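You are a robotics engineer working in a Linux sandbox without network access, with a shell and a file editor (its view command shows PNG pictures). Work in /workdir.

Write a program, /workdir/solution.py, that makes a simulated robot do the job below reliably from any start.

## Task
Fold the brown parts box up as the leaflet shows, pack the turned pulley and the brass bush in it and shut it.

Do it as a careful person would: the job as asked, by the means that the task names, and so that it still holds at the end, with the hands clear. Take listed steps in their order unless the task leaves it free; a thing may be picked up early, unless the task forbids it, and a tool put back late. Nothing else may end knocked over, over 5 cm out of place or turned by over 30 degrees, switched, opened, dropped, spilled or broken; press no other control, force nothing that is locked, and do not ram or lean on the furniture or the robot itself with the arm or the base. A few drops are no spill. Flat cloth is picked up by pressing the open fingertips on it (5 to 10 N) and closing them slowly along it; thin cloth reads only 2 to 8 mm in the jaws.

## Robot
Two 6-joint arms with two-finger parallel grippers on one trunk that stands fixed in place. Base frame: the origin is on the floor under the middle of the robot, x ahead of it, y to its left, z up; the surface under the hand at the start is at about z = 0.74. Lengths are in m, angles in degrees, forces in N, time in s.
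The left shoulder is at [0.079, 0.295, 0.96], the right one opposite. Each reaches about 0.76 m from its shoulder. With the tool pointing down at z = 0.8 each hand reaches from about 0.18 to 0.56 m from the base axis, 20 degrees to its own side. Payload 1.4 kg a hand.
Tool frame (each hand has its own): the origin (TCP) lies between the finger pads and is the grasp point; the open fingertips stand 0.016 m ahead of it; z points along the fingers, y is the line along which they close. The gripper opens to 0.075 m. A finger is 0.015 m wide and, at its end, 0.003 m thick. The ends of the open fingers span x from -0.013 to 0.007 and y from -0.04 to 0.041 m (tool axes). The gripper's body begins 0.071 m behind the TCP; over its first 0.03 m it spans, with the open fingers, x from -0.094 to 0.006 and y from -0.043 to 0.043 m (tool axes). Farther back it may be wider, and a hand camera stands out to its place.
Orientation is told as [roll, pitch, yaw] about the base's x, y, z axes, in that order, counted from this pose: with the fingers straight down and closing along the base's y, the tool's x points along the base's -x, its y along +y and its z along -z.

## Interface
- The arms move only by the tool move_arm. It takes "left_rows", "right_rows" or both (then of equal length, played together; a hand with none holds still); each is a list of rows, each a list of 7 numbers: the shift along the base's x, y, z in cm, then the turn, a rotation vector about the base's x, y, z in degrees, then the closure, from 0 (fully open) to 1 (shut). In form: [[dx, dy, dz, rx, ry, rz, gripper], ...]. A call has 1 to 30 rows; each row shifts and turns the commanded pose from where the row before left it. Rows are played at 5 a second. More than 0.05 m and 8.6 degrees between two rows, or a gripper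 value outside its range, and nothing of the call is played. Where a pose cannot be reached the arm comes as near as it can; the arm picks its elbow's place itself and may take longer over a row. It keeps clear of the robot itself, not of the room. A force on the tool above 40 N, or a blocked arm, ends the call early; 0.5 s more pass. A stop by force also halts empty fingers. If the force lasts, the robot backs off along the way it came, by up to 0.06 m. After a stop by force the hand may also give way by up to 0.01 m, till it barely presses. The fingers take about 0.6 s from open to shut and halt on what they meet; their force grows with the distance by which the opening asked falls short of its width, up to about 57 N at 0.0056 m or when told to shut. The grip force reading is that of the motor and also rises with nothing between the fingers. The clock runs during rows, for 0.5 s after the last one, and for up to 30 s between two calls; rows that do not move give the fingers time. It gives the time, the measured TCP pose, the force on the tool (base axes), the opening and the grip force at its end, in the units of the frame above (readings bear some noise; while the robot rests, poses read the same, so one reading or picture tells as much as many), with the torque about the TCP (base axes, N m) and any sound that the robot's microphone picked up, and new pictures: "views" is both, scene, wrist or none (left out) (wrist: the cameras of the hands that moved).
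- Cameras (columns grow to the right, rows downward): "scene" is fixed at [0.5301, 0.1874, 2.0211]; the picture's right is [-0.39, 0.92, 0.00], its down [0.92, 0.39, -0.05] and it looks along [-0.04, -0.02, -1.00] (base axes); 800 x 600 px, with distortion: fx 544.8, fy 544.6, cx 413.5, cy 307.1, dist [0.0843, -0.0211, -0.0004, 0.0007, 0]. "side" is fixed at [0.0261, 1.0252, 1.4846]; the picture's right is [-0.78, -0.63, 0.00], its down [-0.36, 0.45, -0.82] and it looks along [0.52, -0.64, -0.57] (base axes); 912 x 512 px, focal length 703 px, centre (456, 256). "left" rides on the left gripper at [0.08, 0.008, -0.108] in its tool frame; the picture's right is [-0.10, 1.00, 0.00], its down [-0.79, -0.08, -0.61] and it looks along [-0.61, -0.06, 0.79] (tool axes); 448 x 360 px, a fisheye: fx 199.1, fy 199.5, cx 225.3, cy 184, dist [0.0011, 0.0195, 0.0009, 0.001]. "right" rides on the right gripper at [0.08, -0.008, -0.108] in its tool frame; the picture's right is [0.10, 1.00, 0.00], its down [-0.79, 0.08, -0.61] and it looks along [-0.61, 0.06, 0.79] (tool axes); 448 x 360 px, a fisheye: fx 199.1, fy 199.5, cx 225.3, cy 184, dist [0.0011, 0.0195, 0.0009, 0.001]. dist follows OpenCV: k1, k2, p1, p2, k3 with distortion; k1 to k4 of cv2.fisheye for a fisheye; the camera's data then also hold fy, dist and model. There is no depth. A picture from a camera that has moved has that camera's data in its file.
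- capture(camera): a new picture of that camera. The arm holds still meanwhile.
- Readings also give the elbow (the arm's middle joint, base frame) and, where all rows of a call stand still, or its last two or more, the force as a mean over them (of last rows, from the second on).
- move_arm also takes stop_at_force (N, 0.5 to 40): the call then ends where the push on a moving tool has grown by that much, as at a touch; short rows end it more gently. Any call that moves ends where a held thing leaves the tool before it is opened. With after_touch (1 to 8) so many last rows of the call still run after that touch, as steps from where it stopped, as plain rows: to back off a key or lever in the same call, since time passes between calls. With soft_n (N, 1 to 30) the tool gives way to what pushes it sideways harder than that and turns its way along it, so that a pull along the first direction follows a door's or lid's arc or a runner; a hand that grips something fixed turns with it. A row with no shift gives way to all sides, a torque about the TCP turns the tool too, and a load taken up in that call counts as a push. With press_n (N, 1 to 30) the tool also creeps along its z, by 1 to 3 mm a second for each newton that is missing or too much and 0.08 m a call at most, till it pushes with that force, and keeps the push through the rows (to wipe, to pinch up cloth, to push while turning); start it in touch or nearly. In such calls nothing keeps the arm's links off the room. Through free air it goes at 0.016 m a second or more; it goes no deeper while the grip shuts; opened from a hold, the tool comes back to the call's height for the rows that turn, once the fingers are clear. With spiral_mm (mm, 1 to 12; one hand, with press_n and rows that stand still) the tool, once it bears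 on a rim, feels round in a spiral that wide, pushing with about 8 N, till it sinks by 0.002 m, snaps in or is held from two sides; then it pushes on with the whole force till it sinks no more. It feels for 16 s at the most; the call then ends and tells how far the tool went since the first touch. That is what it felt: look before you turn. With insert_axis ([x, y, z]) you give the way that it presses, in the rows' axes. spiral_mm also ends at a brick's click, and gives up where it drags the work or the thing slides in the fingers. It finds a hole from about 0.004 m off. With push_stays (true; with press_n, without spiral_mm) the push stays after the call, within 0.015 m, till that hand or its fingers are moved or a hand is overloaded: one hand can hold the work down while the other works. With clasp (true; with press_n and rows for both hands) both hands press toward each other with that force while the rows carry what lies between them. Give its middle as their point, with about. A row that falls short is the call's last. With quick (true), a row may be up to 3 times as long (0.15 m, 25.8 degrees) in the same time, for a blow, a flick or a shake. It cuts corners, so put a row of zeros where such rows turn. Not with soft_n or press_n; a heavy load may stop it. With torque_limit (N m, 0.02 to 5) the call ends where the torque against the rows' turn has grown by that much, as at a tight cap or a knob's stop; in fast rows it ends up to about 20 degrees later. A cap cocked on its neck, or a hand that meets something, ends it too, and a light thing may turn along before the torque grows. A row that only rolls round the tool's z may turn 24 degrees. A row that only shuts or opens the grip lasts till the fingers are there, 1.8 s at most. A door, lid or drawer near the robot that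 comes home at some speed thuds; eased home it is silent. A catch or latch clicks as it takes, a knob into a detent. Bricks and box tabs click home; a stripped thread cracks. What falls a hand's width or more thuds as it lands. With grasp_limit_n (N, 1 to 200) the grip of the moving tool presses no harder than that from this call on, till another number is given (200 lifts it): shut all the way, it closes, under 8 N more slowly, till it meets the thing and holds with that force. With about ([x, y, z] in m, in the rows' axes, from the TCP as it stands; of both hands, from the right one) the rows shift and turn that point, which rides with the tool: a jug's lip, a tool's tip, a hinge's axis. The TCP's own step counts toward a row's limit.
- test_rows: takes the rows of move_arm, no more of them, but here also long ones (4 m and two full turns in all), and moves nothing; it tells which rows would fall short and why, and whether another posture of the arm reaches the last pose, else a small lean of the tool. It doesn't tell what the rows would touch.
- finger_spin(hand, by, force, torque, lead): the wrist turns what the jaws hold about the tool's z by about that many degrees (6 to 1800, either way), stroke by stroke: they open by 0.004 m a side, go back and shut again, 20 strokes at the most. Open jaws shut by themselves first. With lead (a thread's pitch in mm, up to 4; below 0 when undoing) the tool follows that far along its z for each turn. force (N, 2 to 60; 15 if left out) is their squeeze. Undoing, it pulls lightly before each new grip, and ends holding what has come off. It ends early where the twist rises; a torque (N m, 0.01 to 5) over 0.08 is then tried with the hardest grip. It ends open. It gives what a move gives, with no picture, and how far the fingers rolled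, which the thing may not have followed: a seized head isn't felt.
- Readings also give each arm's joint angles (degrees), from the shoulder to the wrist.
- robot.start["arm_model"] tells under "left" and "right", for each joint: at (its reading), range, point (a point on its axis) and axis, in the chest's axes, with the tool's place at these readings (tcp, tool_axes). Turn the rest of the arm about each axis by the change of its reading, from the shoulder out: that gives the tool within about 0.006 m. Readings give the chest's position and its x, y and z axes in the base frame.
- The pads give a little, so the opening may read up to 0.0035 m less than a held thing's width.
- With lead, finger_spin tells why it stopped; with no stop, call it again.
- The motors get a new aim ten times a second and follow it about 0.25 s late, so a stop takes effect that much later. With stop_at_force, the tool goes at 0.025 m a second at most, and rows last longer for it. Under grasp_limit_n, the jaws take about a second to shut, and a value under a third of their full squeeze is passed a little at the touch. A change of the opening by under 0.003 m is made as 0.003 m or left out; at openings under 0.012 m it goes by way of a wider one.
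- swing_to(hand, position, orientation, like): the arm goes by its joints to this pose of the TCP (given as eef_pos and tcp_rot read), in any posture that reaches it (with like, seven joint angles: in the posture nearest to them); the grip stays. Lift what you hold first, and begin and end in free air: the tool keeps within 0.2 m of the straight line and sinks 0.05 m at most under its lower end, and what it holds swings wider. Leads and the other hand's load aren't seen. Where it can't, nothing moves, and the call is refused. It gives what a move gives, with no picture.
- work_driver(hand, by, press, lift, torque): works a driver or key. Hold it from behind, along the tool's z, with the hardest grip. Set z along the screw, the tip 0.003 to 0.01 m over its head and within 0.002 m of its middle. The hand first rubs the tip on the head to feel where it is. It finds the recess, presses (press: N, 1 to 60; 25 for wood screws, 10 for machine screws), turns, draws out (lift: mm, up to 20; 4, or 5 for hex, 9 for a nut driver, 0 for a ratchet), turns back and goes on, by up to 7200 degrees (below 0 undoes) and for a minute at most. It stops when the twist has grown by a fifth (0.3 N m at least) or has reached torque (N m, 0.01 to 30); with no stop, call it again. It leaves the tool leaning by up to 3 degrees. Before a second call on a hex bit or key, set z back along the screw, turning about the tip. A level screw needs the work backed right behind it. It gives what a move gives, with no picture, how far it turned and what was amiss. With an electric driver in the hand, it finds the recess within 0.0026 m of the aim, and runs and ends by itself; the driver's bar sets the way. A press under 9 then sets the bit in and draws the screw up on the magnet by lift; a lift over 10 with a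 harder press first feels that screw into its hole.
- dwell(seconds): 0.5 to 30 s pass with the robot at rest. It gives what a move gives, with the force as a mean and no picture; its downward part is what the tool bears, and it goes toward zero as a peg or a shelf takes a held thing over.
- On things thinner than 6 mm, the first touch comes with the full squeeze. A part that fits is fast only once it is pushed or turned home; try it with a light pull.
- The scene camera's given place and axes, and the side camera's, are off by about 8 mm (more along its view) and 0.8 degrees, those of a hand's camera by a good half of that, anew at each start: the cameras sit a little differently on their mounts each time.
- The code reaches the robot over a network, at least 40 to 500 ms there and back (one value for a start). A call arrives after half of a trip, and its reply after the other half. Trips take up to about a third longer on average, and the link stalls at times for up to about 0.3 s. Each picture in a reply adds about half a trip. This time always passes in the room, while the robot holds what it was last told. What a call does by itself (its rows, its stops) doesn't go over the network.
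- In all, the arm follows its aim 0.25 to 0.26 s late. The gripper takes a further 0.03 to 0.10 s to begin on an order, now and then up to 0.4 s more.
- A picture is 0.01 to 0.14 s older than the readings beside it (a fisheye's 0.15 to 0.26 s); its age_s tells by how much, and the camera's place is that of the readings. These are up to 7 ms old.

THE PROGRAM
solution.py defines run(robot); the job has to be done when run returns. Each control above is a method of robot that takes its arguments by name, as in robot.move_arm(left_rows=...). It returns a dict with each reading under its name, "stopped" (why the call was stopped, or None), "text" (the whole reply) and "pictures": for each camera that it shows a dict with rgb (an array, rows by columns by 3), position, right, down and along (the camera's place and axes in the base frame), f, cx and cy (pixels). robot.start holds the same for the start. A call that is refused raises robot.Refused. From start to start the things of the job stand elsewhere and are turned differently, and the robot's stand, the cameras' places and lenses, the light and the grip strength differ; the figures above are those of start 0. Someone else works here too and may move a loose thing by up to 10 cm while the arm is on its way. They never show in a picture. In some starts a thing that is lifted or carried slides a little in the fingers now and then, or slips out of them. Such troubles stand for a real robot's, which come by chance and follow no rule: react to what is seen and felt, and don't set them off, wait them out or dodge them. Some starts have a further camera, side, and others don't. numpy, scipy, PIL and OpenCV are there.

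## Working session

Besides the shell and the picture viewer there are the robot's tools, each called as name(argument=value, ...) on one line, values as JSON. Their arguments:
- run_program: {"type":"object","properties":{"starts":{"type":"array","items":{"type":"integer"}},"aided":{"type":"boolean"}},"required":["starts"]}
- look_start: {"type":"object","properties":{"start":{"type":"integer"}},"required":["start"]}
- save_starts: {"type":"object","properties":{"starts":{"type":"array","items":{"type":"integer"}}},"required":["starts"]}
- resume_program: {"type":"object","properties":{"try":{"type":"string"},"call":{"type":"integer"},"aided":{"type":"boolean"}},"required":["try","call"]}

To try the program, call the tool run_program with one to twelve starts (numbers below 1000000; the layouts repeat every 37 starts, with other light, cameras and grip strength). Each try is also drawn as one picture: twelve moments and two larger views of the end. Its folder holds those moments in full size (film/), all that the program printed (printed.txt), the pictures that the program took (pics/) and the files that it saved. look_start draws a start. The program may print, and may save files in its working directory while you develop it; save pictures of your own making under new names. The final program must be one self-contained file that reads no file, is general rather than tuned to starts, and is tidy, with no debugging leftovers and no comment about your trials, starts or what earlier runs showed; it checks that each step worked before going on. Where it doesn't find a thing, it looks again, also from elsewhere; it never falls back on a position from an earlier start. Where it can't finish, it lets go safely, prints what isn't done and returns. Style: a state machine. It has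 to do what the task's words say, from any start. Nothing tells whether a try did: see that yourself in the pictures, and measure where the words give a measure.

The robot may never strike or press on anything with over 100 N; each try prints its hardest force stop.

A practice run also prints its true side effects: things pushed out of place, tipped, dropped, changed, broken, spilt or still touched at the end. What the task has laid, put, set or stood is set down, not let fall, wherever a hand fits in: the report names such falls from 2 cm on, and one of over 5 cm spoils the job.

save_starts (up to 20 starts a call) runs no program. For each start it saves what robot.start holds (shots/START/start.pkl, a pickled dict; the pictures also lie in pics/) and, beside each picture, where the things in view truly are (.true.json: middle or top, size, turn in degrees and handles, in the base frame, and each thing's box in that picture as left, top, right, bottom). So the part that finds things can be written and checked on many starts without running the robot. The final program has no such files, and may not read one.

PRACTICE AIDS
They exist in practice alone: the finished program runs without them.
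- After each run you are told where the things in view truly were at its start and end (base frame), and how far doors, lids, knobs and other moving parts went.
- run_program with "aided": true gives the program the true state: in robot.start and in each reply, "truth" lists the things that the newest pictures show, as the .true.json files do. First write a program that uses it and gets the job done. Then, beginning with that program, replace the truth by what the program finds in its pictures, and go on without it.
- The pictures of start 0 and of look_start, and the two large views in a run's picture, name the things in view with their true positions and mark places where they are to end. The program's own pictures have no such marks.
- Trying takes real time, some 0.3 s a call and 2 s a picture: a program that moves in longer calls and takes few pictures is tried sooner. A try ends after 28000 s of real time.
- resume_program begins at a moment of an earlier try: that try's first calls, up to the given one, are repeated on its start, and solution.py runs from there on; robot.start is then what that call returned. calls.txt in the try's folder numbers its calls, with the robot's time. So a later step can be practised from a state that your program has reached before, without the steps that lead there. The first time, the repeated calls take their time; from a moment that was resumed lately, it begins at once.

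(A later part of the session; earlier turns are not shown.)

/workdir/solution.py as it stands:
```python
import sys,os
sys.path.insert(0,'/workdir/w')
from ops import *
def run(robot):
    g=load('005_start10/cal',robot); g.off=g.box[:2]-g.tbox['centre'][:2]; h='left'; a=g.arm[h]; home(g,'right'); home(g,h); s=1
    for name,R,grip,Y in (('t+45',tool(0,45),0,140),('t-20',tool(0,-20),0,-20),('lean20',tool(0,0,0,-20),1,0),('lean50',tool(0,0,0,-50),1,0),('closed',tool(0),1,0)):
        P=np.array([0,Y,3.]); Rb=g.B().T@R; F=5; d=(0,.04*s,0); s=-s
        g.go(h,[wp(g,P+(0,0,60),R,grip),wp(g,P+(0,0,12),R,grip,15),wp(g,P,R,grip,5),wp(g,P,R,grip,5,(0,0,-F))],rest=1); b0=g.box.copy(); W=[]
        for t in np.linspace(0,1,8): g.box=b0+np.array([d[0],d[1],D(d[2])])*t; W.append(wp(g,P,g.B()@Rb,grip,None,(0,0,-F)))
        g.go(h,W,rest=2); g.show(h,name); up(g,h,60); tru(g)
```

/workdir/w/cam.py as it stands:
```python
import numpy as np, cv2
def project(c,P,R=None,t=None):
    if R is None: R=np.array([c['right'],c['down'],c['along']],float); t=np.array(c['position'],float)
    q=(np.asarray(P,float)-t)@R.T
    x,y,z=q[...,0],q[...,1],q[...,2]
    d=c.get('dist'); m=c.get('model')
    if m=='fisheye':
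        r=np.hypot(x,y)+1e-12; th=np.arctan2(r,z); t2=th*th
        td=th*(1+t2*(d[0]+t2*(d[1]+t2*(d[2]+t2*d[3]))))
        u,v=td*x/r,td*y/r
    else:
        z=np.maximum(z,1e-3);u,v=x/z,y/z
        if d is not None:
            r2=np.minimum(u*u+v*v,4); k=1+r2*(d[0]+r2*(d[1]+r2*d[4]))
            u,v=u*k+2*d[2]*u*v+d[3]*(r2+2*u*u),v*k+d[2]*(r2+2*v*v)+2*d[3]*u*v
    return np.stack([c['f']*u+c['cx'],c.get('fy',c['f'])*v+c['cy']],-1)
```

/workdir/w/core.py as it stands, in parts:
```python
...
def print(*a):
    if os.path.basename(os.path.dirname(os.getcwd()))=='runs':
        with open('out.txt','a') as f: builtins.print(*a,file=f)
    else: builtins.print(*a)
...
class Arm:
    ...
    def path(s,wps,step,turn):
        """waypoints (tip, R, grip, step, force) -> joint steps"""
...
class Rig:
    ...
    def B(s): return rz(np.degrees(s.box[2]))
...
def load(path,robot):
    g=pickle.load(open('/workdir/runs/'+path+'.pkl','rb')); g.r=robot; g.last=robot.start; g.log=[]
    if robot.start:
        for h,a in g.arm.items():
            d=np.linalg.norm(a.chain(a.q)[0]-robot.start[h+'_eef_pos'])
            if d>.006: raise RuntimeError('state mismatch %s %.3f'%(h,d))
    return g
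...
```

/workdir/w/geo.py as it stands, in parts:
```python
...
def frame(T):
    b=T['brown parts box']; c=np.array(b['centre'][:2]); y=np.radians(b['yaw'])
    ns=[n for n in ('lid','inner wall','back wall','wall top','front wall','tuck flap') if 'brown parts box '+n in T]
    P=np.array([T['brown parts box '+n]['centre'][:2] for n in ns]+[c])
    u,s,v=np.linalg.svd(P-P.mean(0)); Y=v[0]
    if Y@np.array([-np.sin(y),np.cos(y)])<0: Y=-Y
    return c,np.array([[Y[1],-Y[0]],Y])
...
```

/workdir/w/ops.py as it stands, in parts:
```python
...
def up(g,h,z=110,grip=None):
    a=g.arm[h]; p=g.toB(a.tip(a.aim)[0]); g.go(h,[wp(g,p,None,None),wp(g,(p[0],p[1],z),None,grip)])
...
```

```bash
cd /workdir
mkdir -p src; cat > src/a_base.py <<'EOF'
"""Fold the brown parts box, pack the pulley and the bush in it and shut it.

Lengths are in mm, angles in degrees and forces in N. "World" is the robot's base frame with z counted from the
table top. The box frame lies in the middle of the box's bottom: X across it, Y toward the lid, Z up.
"""
from collections import namedtuple
from itertools import product

import cv2
import numpy as np
from scipy import ndimage

HANDS = ('left', 'right')
TABLE_TOP = np.array([0, 0, 740.])
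X, Y, Z = np.eye(3)


class Setback(Exception):
    """A step did not work out and may be tried again."""


class Dropped(Setback):
    """A part left the fingers."""


# ---------------------------------------------------------------- geometry

def vec(x, y, z=0.):
    return np.array([x, y, z], float)


def sin(degrees):
    return np.sin(np.radians(degrees))


def cos(degrees):
    return np.cos(np.radians(degrees))


def atan2(y, x):
    return np.degrees(np.arctan2(y, x))


def wrap(degrees):
    return (degrees + 180) % 360 - 180


def norm(v):
    return np.sqrt(np.sum(np.square(v), -1))


def dot(a, b):
    return np.sum(a * b, -1)


def cross(a, b):
    return a[..., [1, 2, 0]] * b[..., [2, 0, 1]] - a[..., [2, 0, 1]] * b[..., [1, 2, 0]]


def rotation(turn):
    """The matrix of a rotation vector."""
    return cv2.Rodrigues(np.radians(turn))[0]


def turn_of(R):
    """The rotation vector of a matrix."""
    w = vec(R[2, 1] - R[1, 2], R[0, 2] - R[2, 0], R[1, 0] - R[0, 1]) / 2
    size = norm(w)
    if size < 1e-3:
        return np.degrees(w if np.trace(R) > 0 else cv2.Rodrigues(R)[0].ravel())
    return w / size * atan2(size, (np.trace(R) - 1) / 2)


def about_z(yaw):
    c, s = cos(yaw), sin(yaw)
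    return np.stack([c, -s, 0 * c, s, c, 0 * c, 0 * c, 0 * c, 0 * c + 1], -1).reshape(np.shape(yaw) + (3, 3))


def nearest_rotation(M):
    u, _, v = np.linalg.svd(np.array(M, float))
    return u @ v


def placed(places, points):
    """Where points (n, 3) of the box frame are when the box is at places (..., 3), each x, y and yaw."""
    places = np.asarray(places)
    return points @ about_z(places[..., 2]).swapaxes(-1, -2) + (places * (1, 1, 0))[..., None, :]


def grid(*axes):
    return np.stack(np.meshgrid(*axes, indexing='ij'), -1).reshape(-1, len(axes)).astype(float)


def span(half, step):
    return np.arange(-half, half + step / 2, step)


def other(hand):
    return HANDS[hand == 'left']


# ---------------------------------------------------------------- the box

CARD = 3.
Panel = namedtuple('Panel', 'parent hinge out outline')


def die_cut():
    """The panels of the flat blank: parent, middle of the hinge, direction away from it and outline."""
    def whole(half):
        return half + [(-x, y) for x, y in half[::-1]]

    panels = {
        'bottom': (None, (0, 0), (0, 1), whole([(91.5, -61.5), (91.5, 61.5)])),
        'front wall': ('bottom', (0, -61.5), (0, -1), whole([(93, -61.5), (93, -119.6)])),
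        'wall top': ('front wall', (0, -119.6), (0, -1), whole([(89, -119.6), (89, -126.4)])),
        'inner wall': ('wall top', (0, -126.4), (0, -1), whole([
            (88.7, -126.4), (86, -183.6), (68, -183.6), (66, -187), (35, -187), (33, -183.6)])),
        'back wall': ('bottom', (0, 61.5), (0, 1), whole([(93, 61.5), (93, 119.6)])),
        'lid': ('back wall', (0, 119.6), (0, 1), whole([(87, 119.6), (87, 232.5)])),
        'flap': ('lid', (0, 232.5), (0, 1), whole([(82, 232.5), (70.5, 282.5)]))}
    ear = np.array([(94.7, 58.3), (147.7, 58.3), (147.7, 99.5), (137.6, 118.5), (94.7, 118.5)])
    side = np.array([(91.5, -58.3), (149.7, -58.3), (149.7, 58.3), (91.5, 58.3)])
    wing = np.array([(87, 125.2), (97.4, 128.1), (108.8, 135.7), (121, 151.3), (131.1, 169.4), (136.8, 183.5),
                     (136.8, 207), (87, 226.2)])
    for name, sx in zip(HANDS, (-1, 1)):
        panels[name + ' side'] = 'bottom', (91.5 * sx, 0), (sx, 0), side * (sx, 1)
        panels[name + ' wing'] = 'lid', (87 * sx, 191), (sx, 0), wing * (sx, 1)
        for end, sy in ('front', -1), ('back', 1):
            panels[f'{name} {end} ear'] = name + ' side', (121 * sx, 58.3 * sy), (0, sy), ear * (sx, sy)
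    return {name: Panel(parent, vec(*hinge, CARD / 2), vec(*out), np.array(outline, float))
            for name, (parent, hinge, out, outline) in panels.items()}


PANELS = die_cut()
NAMES = list(PANELS)
BLANK_CORNER = np.array([-200, -240])
BLANK_MIDDLE = vec(0, 45)


def draw_blank():
    """A map of the flat blank with 1 mm cells that holds each panel's number, or -1."""
    cells = np.full((580, 400), -1, np.int32)
    for number, panel in enumerate(PANELS.values()):
        cv2.fillPoly(cells, [np.rint(panel.outline - BLANK_CORNER).astype(np.int32)], number)
    return cells


BLANK = draw_blank()
BLANK_DEPTH = ndimage.distance_transform_edt(ndimage.binary_closing(BLANK >= 0, iterations=2))


def on_blank(cells, points):
    """What a map of the flat blank holds at these points."""
    column, row = np.moveaxis(np.rint(points[..., :2] - BLANK_CORNER).astype(int), -1, 0)
    return cells[np.clip(row, 0, len(cells) - 1), np.clip(column, 0, cells.shape[1] - 1)]


def panel_frame(name, angles):
    """The rotation and shift that take a panel from the flat blank to its folded place."""
    R, shift = np.eye(3), np.zeros(3)
    while name != 'bottom':
        panel = PANELS[name]
        if angles.get(name):
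            fold = rotation(cross(panel.out, Z) * angles[name])
            R, shift = fold @ R, fold @ (shift - panel.hinge) + panel.hinge
        name = panel.parent
    return R, shift


def folded(name, points, angles):
    """Where points of a panel, given on the flat blank, are with the hinges at these angles."""
    R, shift = panel_frame(name, angles)
    return np.asarray(points, float) @ R.T + shift


def card_points(angles, step=20):
    """Points spread over the whole card."""
    flat = grid(np.linspace(-146, 146, 300 // step + 1), np.linspace(-182, 280, 470 // step + 1), [CARD / 2])
    owner = on_blank(BLANK, flat)
    return np.vstack([folded(name, flat[owner == number], angles) for number, name in enumerate(NAMES)])


def corners(angles):
    return np.vstack([folded(name, np.c_[panel.outline, np.full(len(panel.outline), CARD / 2)], angles)
                      for name, panel in PANELS.items()])


def springs_back_to(held):
    """The angle at which a crease stays after it was held at a larger one."""
    return max(0., .65 * (held - 11.4))


EOF
cat > src/b_arm.py <<'EOF'
# ---------------------------------------------------------------- the arms

DOWN = np.diag([-1., 1, -1])
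FULL_OPENING = 75.2
TIP = vec(-2, 0, 16)
NO_FORCE = np.zeros(3)

# A waypoint: the tool's `point` goes to `at` in steps of `step` and exerts `force` there.
Pose = namedtuple('Pose', 'at turn opening force step point', defaults=(None, NO_FORCE, 30, TIP))
Step = namedtuple('Step', 'joints opening force point')

# Balls (x, y, z, radius) round the hand's outermost parts in the tool frame, then the radii of wrist and forearm.
HAND_BALLS = np.array([
    (-2, 0, 8, 6), (-37, 10, -43, 5), (-37, -10, -43, 5), (6, 66, -72, 6), (6, -66, -72, 6), (-87, 56, -66, 10),
    (-87, -56, -66, 10), (-48, 43, -90, 7), (-48, -43, -90, 7), (-45, 0, -155, 32), (93, 0, -126, 9),
    (37, 0, -123, 6), (-45, 0, -175, 34), (-97, 0, -112, 6)], float)
RADII = np.r_[HAND_BALLS[:, 3], 35, 50, 25, 25, 25]
TRUNK_FRONT, TRUNK_TOP = 158, 149


def pointing(heading, lean=0, toward=X, tilt=0):
    """Fingers down, the camera behind them as seen along `heading`; then they are swung by `lean` toward a
    direction and by `tilt` toward the heading."""
    ahead = vec(cos(heading), sin(heading))
    return rotation(cross(ahead, Z) * tilt) @ rotation(cross(toward, Z) * lean) @ about_z(heading) @ DOWN


def pad_point(turn, toward, opening):
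    """The lowest corner of the pad of the finger that lies in that direction, in the tool frame."""
    return TIP + vec(5 * np.clip(-turn[2, 0] / .1, 0, 1), np.sign(turn[:, 1] @ toward) * opening / 2)


def in_world(place, pose):
    R = about_z(place[2])
    return pose._replace(at=R @ pose.at + vec(*place[:2]), turn=R @ pose.turn, force=R @ pose.force)


class Arm:
    """One arm: its kinematics with calibrated errors, and what it was last told."""

    # Joint offsets 6, sag 3, backlash 6, camera turn 3 and shift 3, mount tilt 2 and shift 3, link lengths 2.
    ERROR_SPREAD = np.r_[1, 1, 1, 2, 2, 2, .1, .15, .6, [.1] * 6, [.45] * 3, 2, 2, 4, .6, .6, 2, 2, 2, 1.5, 1.5]
    USUAL_ERRORS = np.r_[[0] * 6, .03, 0, .4, -.15, -.05, -.03, -.06, -.1, -.08, [0] * 13]
    STIFFNESS = np.radians([80e3, 80e3, 80e3, 10e3, 10e3, 10e3])
    FRICTION_LAG = np.array([.35, 1.2, .8, .75, .75, .62])
    DROOP = np.array([.1, .15, .1, 0, 0, .1])
    JOINTS = [0, 1, 3, 4, 5, 6]
    SHOULDER, UPPER_ARM, FOREARM, WRIST, WRIST_IN_TOOL = 20, 264, 252, 74, vec(-44, 0, -167)

    def __init__(self, hand, start):
        model = start['arm_model'][hand]
        chest = np.array(start['chest position']) * 1e3 - TABLE_TOP
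        self.hand = hand
        self.zero = np.array(model['at'])[self.JOINTS]
        self.low, self.high = np.array(model['range'])[self.JOINTS].T
        self.points = np.array(model['point'])[self.JOINTS] * 1e3 + chest
        self.axes = np.array(model['axis'])[self.JOINTS]
        self.axes /= norm(self.axes)[:, None]
        self.tcp = np.array(model['tcp']) * 1e3 + chest, nearest_rotation(np.transpose(model['tool_axes']))
        self.root = vec(*self.points[0, :2], self.points[1, 2])
        self.zero_angles = self.unfold(*self.tcp)[0]
        self.signs = np.sign([self.unfold(*self.chain(self.zero + nudge)[:2])[0] @ nudge - self.zero_angles @ nudge
                              for nudge in np.eye(6)])
        self.errors = self.USUAL_ERRORS.copy()
        self.joints, self.backlash = self.zero.copy(), np.zeros(6)
        self.read(start)
        self.aim = Step(self.joints, FULL_OPENING, NO_FORCE, TIP)
        self.forget_command()
        picture, (position, R) = start['pictures'][hand], self.reading
        self.mount = (R.T @ (np.array(picture['position']) * 1e3 - TABLE_TOP - position),
                      R.T @ nearest_rotation([picture[axis] for axis in ('right', 'down', 'along')]).T)

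    def chain(self, joints):
        """Nominal TCP position and orientation, with the joints' axes and points."""
        R, shift, axes, points = np.eye(3), np.zeros(3), np.empty((6, 3)), np.empty((6, 3))
        for i in range(6):
            axes[i], points[i] = R @ self.axes[i], R @ self.points[i] + shift
            R = R @ rotation(self.axes[i] * (joints[i] - self.zero[i]))
            shift = points[i] - R @ self.points[i]
        return R @ self.tcp[0] + shift, R @ self.tcp[1], axes, points

    def true(self, joints, backlash=0, errors=None):
        """The same with the calibrated errors."""
        errors = self.errors if errors is None else errors
        _, R, axes, points = self.chain(joints)
        centres = np.array([points[1:3].mean(0), points[2:4].mean(0), points[4], points[5] + 20 * R[:, 2]])
        weights = np.array([11.8, 9.8, 4.4, 10.8])
        bend = errors[:6] + errors[9:15] * backlash
        for i in 1, 2, 3:
            bend[i] += errors[5 + i] * axes[i] @ cross(Z, weights[i - 1:] @ (centres[i - 1:] - points[i])) / 1e3
        tcp, R, axes, points = self.chain(joints + bend)
        tcp = tcp + errors[26:] / (self.UPPER_ARM, self.FOREARM) @ np.diff(points[1:4], axis=0)
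        tilt = rotation(vec(*errors[21:23]))
        return tilt @ (tcp - points[0]) + points[0] + errors[23:26], tilt @ R, axes, points

    def camera(self, joints, backlash, errors=None):
        errors = self.errors if errors is None else errors
        tcp, R = self.true(joints, backlash, errors)[:2]
        return tcp + R @ (self.mount[0] + errors[18:21]), R @ self.mount[1] @ rotation(errors[15:18])

    def solve(self, tcp, R, joints, model, rounds=40):
        """Joint angles near the given ones for a TCP pose, and by how much they miss it."""
        for _ in range(rounds):
            now, R_now, axes, points = model(joints)
            miss = np.r_[tcp - now, 200 * np.radians(turn_of(R @ R_now.T))]
            if norm(miss) < .03:
                break
            J = np.hstack([cross(axes, now - points), 200 * axes]).T
            change = np.degrees(J.T @ np.linalg.solve(J @ J.T + 20 * np.eye(6), miss))
            joints = np.clip(joints + change * min(1, 23 / abs(change).max()), self.low + 1.2, self.high - 1.2)
        return joints, norm(miss)

    def unfold(self, tcp, R):
        """Closed-form posture for TCP poses (..., 3): its angles, the balls round the arm and the reach to spare."""
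        along = R[..., 2]
        wrist = tcp + R @ self.WRIST_IN_TOOL
        azimuth = atan2(wrist[..., 1] - self.root[1], wrist[..., 0] - self.root[0])
        outward, sideways = about_z(azimuth)[..., 0], about_z(azimuth)[..., 1]
        pitch = atan2(dot(along, outward), -along[..., 2])
        forward = outward * cos(pitch)[..., None] + Z * sin(pitch)[..., None]
        link = cross(forward, -sideways)
        knuckle, shoulder = wrist - self.WRIST * link, self.root + self.SHOULDER * outward
        line = knuckle - shoulder
        a, b, c = self.UPPER_ARM, self.FOREARM, np.clip(norm(line), 30, self.UPPER_ARM + self.FOREARM - .1)
        slope = atan2(line[..., 2], dot(line, outward))
        upper = slope + np.degrees(np.arccos((a * a + c * c - b * b) / (2 * a * c)))
        lower = slope - np.degrees(np.arccos((b * b + c * c - a * a) / (2 * b * c)))
        angles = np.stack([azimuth, upper, upper - lower, lower - pitch,
                           atan2(dot(along, sideways), dot(along, link)),
                           atan2(dot(R[..., 1], forward), -dot(R[..., 0], forward))], -1)
        forearm = b * (outward * cos(lower)[..., None] + Z * sin(lower)[..., None])
        arm = [knuckle + 70 * link + 68 * forward, knuckle + 8 * link + 4 * forward,
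               *(knuckle - part * forearm for part in (.15, .3, .5))]
        hand = tcp[..., None, :] + HAND_BALLS[:, :3] @ R.swapaxes(-1, -2)
        return angles, np.concatenate([hand, np.stack(arm, -2)], -2), a + b - norm(line)

    def posture(self, tcp, R):
        """Joint angles for TCP poses, the balls round the arm, and how many mm it is from its limits and the trunk."""
        angles, balls, spare = self.unfold(tcp, R)
        joints = self.zero + self.signs * (angles - self.zero_angles) - self.errors[:6]
        slack = np.minimum(joints - self.low, self.high - joints).min(-1)
        trunk = np.hypot(np.maximum(balls[..., 0] - TRUNK_FRONT, 0), np.maximum(balls[..., 2] - TRUNK_TOP, 0))
        trunk += np.minimum(np.maximum(balls[..., 0] - TRUNK_FRONT, balls[..., 2] - TRUNK_TOP), 0)
        return joints, balls, np.minimum(np.minimum(spare, 3 * (slack - 2)), (trunk - RADII).min(-1) - 6)

    def joints_for(self, pose, near=None):
        tcp = pose.at - pose.turn @ pose.point
        near = np.clip(self.posture(tcp, pose.turn)[0], self.low, self.high) if near is None else near
        joints, miss = self.solve(tcp, pose.turn, near, self.true)
        if miss > 6:
            raise Setback(f'the {self.hand} hand cannot reach {np.rint(pose.at)}')
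        return joints

    def read(self, reply):
        roll, pitch, yaw = reply[self.hand + '_tcp_rot']
        self.reading = (np.array(reply[self.hand + '_eef_pos']) * 1e3 - TABLE_TOP,
                        rotation(Z * yaw) @ rotation(Y * pitch) @ rotation(X * roll) @ DOWN)
        joints = np.array(reply[self.hand + '_joint angles'])[self.JOINTS]
        finer = self.solve(*self.reading, joints, self.chain, 5)[0]
        joints = finer if abs(finer - joints).max() < 1.2 else joints
        self.backlash = np.clip(self.backlash + (joints - self.joints) / .25, -1, 1)
        self.joints, self.opening = joints, reply[self.hand + '_opening'] * 1e3

    def forget_command(self):
        """The robot counts the next rows from where the arm is."""
        self.command, self.heading_on = self.reading, np.zeros(6)

    def measured(self, point=TIP):
        tcp, R = self.true(self.joints, self.backlash)[:2]
        return Pose(tcp + R @ point, R, self.opening, point=point)

    def aimed(self, point=TIP):
        tcp, R = self.true(self.aim.joints)[:2]
        return Pose(tcp + R @ point, R, self.aim.opening, point=point)

    def steps(self, poses, last=None):
        """Straight moves through world poses, cut into steps of one row each."""
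        last, steps = last or self.aim, []
        for pose in poses:
            tcp, R = self.true(last.joints)[:2]
            at, turn, force, opening = tcp + R @ pose.point, turn_of(pose.turn @ R.T), last.force, pose.opening
            count = np.ceil(max(norm(pose.at - at) / pose.step, norm(turn) / 7.5, norm(pose.force - force) / 4, 1) - .01)
            for part in np.arange(1, count + 1) / count:
                between = pose._replace(at=at + (pose.at - at) * part, turn=rotation(turn * part) @ R)
                last = Step(self.joints_for(between, last.joints), last.opening if opening is None else opening,
                            force + (pose.force - force) * part, pose.point)
                steps.append(last)
        return steps

    def row(self, step):
        """The shift (cm) and turn for a step; the command leads it by what friction and the force take."""
        self.heading_on = np.clip(self.heading_on + (step.joints - self.aim.joints) / .1, -1, 1)
        self.aim = step
        tcp, R, axes, points = self.chain(step.joints)
        torque = cross(axes, tcp + R @ step.point - points) @ step.force
        lead = self.heading_on * self.FRICTION_LAG - self.DROOP + torque / self.STIFFNESS
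        before, self.command = self.command, self.chain(step.joints + lead)[:2]
        return np.r_[(self.command[0] - before[0]) / 10, turn_of(self.command[1] @ before[1].T)]


def gap_between(balls, other_balls):
    """The least distance between two arms."""
    return (norm(balls[..., :, None, :] - other_balls[..., None, :, :]) - RADII[:, None] - RADII).min((-1, -2))


EOF
cat > build <<'EOF'
#!/bin/bash
# ./build        -> dev build (with debug hooks);  ./build final -> clean file
cd /workdir; cat src/[a-y]_*.py > w/prog.py
if [ "$1" = final ]; then cp w/prog.py solution.py; else cat w/prog.py src/zz_debug.py > solution.py; fi
EOF
chmod +x build; touch src/zz_debug.py; ./build; cat > w/t7.py <<'EOF'
import sys,pickle,time; sys.path.insert(0,'/workdir/w')
from prog import *
import core,ops
np.set_printoptions(precision=2,suppress=True,linewidth=200)
s=pickle.load(open('/workdir/shots/10/start.pkl','rb')); rng=np.random.default_rng(0)
for h in HANDS:
    a=Arm(h,s); o=core.Arm(h,s); print(a.signs,a.zero_angles)
    E=[];B=[];T=[]
    for k in range(200):
        q=np.array([0,45,90,45,90,0.])+rng.uniform(-1,1,6)*[60,35,40,40,45,110]
        p,R,_,_=a.chain(q); j,b,m=a.posture(p,R); E.append(j-q); B.append(norm(b-(ops.balls(o,np.radians(q))*1e3-TABLE_TOP)))
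        T.append(norm(a.true(q,.5)[0]-(o.true(np.radians(q),.5)[0]*1e3-TABLE_TOP)))
    print(np.abs(E).max(0),np.mean(E,0)); print(np.max(B,0),max(T))
t=time.time(); st=a.steps([Pose(vec(350,-100,50),pointing(0,20,Y),30,step=5)]); print(len(st),time.time()-t)
print(len(card_points({})),card_points({},5).mean(0))
EOF
python w/t7.py
```

```text
[-1. -1.  1.  1.  1. -1.] [-32.34  71.59  67.79   3.4    0.37 -32.07]
[0.12 0.21 0.44 0.23 0.11 0.15] [ 0.01 -0.08  0.16 -0.05 -0.    0.01]
[ 0.    0.    0.    0.    0.    0.    0.    0.    0.    0.    0.    0.    0.    0.   53.31  0.75  0.73  0.68  0.63] 0.005581594967922964
[ 1. -1.  1.  1. -1.  1.] [21.93 68.07 70.65 -2.96  0.76 21.48]
[0.11 0.17 0.39 0.22 0.11 0.13] [-0.   -0.04  0.1  -0.04 -0.   -0.  ]
[ 0.    0.    0.    0.    0.    0.    0.    0.    0.    0.    0.    0.    0.    0.   53.34  0.73  0.69  0.64  0.59] 0.006094178252661127
32 0.03741765022277832
308 [ 0.   42.85  1.5 ]
```

```bash
cd /workdir && ls && cat build && wc -l src/* w/*.py && cat src/a_base.py
```

```text
build
pics
runs
shots
solution.py
src
start0
w
#!/bin/bash
# ./build        -> dev build (with debug hooks);  ./build final -> clean file
cd /workdir; cat src/[a-y]_*.py > w/prog.py
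if [ "$1" = final ]; then cp w/prog.py solution.py; else cat w/prog.py src/zz_debug.py > solution.py; fi
  193 src/a_base.py
  205 src/b_arm.py
    0 src/zz_debug.py
   16 w/cam.py
   49 w/collfit.py
  215 w/core.py
   13 w/dry.py
   58 w/fit.py
   32 w/geo.py
   68 w/lib.py
  197 w/ops.py
  398 w/prog.py
   48 w/rect.py
   22 w/t1.py
   27 w/t2.py
   44 w/t3.py
   16 w/t4.py
   17 w/t5.py
   10 w/t6.py
   15 w/t7.py
   18 w/top.py
 1661 total
"""Fold the brown parts box, pack the pulley and the bush in it and shut it.

Lengths are in mm, angles in degrees and forces in N. "World" is the robot's base frame with z counted from the
table top. The box frame lies in the middle of the box's bottom: X across it, Y toward the lid, Z up.
"""
from collections import namedtuple
from itertools import product

import cv2
import numpy as np
from scipy import ndimage

HANDS = ('left', 'right')
TABLE_TOP = np.array([0, 0, 740.])
X, Y, Z = np.eye(3)


class Setback(Exception):
    """A step did not work out and may be tried again."""


class Dropped(Setback):
    """A part left the fingers."""


# ---------------------------------------------------------------- geometry

def vec(x, y, z=0.):
    return np.array([x, y, z], float)


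def sin(degrees):
    return np.sin(np.radians(degrees))


def cos(degrees):
    return np.cos(np.radians(degrees))


def atan2(y, x):
    return np.degrees(np.arctan2(y, x))


def wrap(degrees):
    return (degrees + 180) % 360 - 180


def norm(v):
    return np.sqrt(np.sum(np.square(v), -1))


def dot(a, b):
    return np.sum(a * b, -1)


def cross(a, b):
    return a[..., [1, 2, 0]] * b[..., [2, 0, 1]] - a[..., [2, 0, 1]] * b[..., [1, 2, 0]]


def rotation(turn):
    """The matrix of a rotation vector."""
    return cv2.Rodrigues(np.radians(turn))[0]


def turn_of(R):
    """The rotation vector of a matrix."""
    w = vec(R[2, 1] - R[1, 2], R[0, 2] - R[2, 0], R[1, 0] - R[0, 1]) / 2
    size = norm(w)
    if size < 1e-3:
        return np.degrees(w if np.trace(R) > 0 else cv2.Rodrigues(R)[0].ravel())
    return w / size * atan2(size, (np.trace(R) - 1) / 2)


def about_z(yaw):
    c, s = cos(yaw), sin(yaw)
    return np.stack([c, -s, 0 * c, s, c, 0 * c, 0 * c, 0 * c, 0 * c + 1], -1).reshape(np.shape(yaw) + (3, 3))


def nearest_rotation(M):
    u, _, v = np.linalg.svd(np.array(M, float))
    return u @ v


def placed(places, points):
    """Where points (n, 3) of the box frame are when the box is at places (..., 3), each x, y and yaw."""
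    places = np.asarray(places)
    return points @ about_z(places[..., 2]).swapaxes(-1, -2) + (places * (1, 1, 0))[..., None, :]


def grid(*axes):
    return np.stack(np.meshgrid(*axes, indexing='ij'), -1).reshape(-1, len(axes)).astype(float)


def span(half, step):
    return np.arange(-half, half + step / 2, step)


def other(hand):
    return HANDS[hand == 'left']


# ---------------------------------------------------------------- the box

CARD = 3.
Panel = namedtuple('Panel', 'parent hinge out outline')


def die_cut():
    """The panels of the flat blank: parent, middle of the hinge, direction away from it and outline."""
    def whole(half):
        return half + [(-x, y) for x, y in half[::-1]]

    panels = {
        'bottom': (None, (0, 0), (0, 1), whole([(91.5, -61.5), (91.5, 61.5)])),
        'front wall': ('bottom', (0, -61.5), (0, -1), whole([(93, -61.5), (93, -119.6)])),
        'wall top': ('front wall', (0, -119.6), (0, -1), whole([(89, -119.6), (89, -126.4)])),
        'inner wall': ('wall top', (0, -126.4), (0, -1), whole([
            (88.7, -126.4), (86, -183.6), (68, -183.6), (66, -187), (35, -187), (33, -183.6)])),
        'back wall': ('bottom', (0, 61.5), (0, 1), whole([(93, 61.5), (93, 119.6)])),
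        'lid': ('back wall', (0, 119.6), (0, 1), whole([(87, 119.6), (87, 232.5)])),
        'flap': ('lid', (0, 232.5), (0, 1), whole([(82, 232.5), (70.5, 282.5)]))}
    ear = np.array([(94.7, 58.3), (147.7, 58.3), (147.7, 99.5), (137.6, 118.5), (94.7, 118.5)])
    side = np.array([(91.5, -58.3), (149.7, -58.3), (149.7, 58.3), (91.5, 58.3)])
    wing = np.array([(87, 125.2), (97.4, 128.1), (108.8, 135.7), (121, 151.3), (131.1, 169.4), (136.8, 183.5),
                     (136.8, 207), (87, 226.2)])
    for name, sx in zip(HANDS, (-1, 1)):
        panels[name + ' side'] = 'bottom', (91.5 * sx, 0), (sx, 0), side * (sx, 1)
        panels[name + ' wing'] = 'lid', (87 * sx, 191), (sx, 0), wing * (sx, 1)
        for end, sy in ('front', -1), ('back', 1):
            panels[f'{name} {end} ear'] = name + ' side', (121 * sx, 58.3 * sy), (0, sy), ear * (sx, sy)
    return {name: Panel(parent, vec(*hinge, CARD / 2), vec(*out), np.array(outline, float))
            for name, (parent, hinge, out, outline) in panels.items()}


PANELS = die_cut()
NAMES = list(PANELS)
BLANK_CORNER = np.array([-200, -240])
BLANK_MIDDLE = vec(0, 45)


def draw_blank():
    """A map of the flat blank with 1 mm cells that holds each panel's number, or -1."""
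    cells = np.full((580, 400), -1, np.int32)
    for number, panel in enumerate(PANELS.values()):
        cv2.fillPoly(cells, [np.rint(panel.outline - BLANK_CORNER).astype(np.int32)], number)
    return cells


BLANK = draw_blank()
BLANK_DEPTH = ndimage.distance_transform_edt(ndimage.binary_closing(BLANK >= 0, iterations=2))


def on_blank(cells, points):
    """What a map of the flat blank holds at these points."""
    column, row = np.moveaxis(np.rint(points[..., :2] - BLANK_CORNER).astype(int), -1, 0)
    return cells[np.clip(row, 0, len(cells) - 1), np.clip(column, 0, cells.shape[1] - 1)]


def panel_frame(name, angles):
    """The rotation and shift that take a panel from the flat blank to its folded place."""
    R, shift = np.eye(3), np.zeros(3)
    while name != 'bottom':
        panel = PANELS[name]
        if angles.get(name):
            fold = rotation(cross(panel.out, Z) * angles[name])
            R, shift = fold @ R, fold @ (shift - panel.hinge) + panel.hinge
        name = panel.parent
    return R, shift


def folded(name, points, angles):
    """Where points of a panel, given on the flat blank, are with the hinges at these angles."""
    R, shift = panel_frame(name, angles)
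    return np.asarray(points, float) @ R.T + shift


def card_points(angles, step=20):
    """Points spread over the whole card."""
    flat = grid(np.linspace(-146, 146, 300 // step + 1), np.linspace(-182, 280, 470 // step + 1), [CARD / 2])
    owner = on_blank(BLANK, flat)
    return np.vstack([folded(name, flat[owner == number], angles) for number, name in enumerate(NAMES)])


def corners(angles):
    return np.vstack([folded(name, np.c_[panel.outline, np.full(len(panel.outline), CARD / 2)], angles)
                      for name, panel in PANELS.items()])


def springs_back_to(held):
    """The angle at which a crease stays after it was held at a larger one."""
    return max(0., .65 * (held - 11.4))
```

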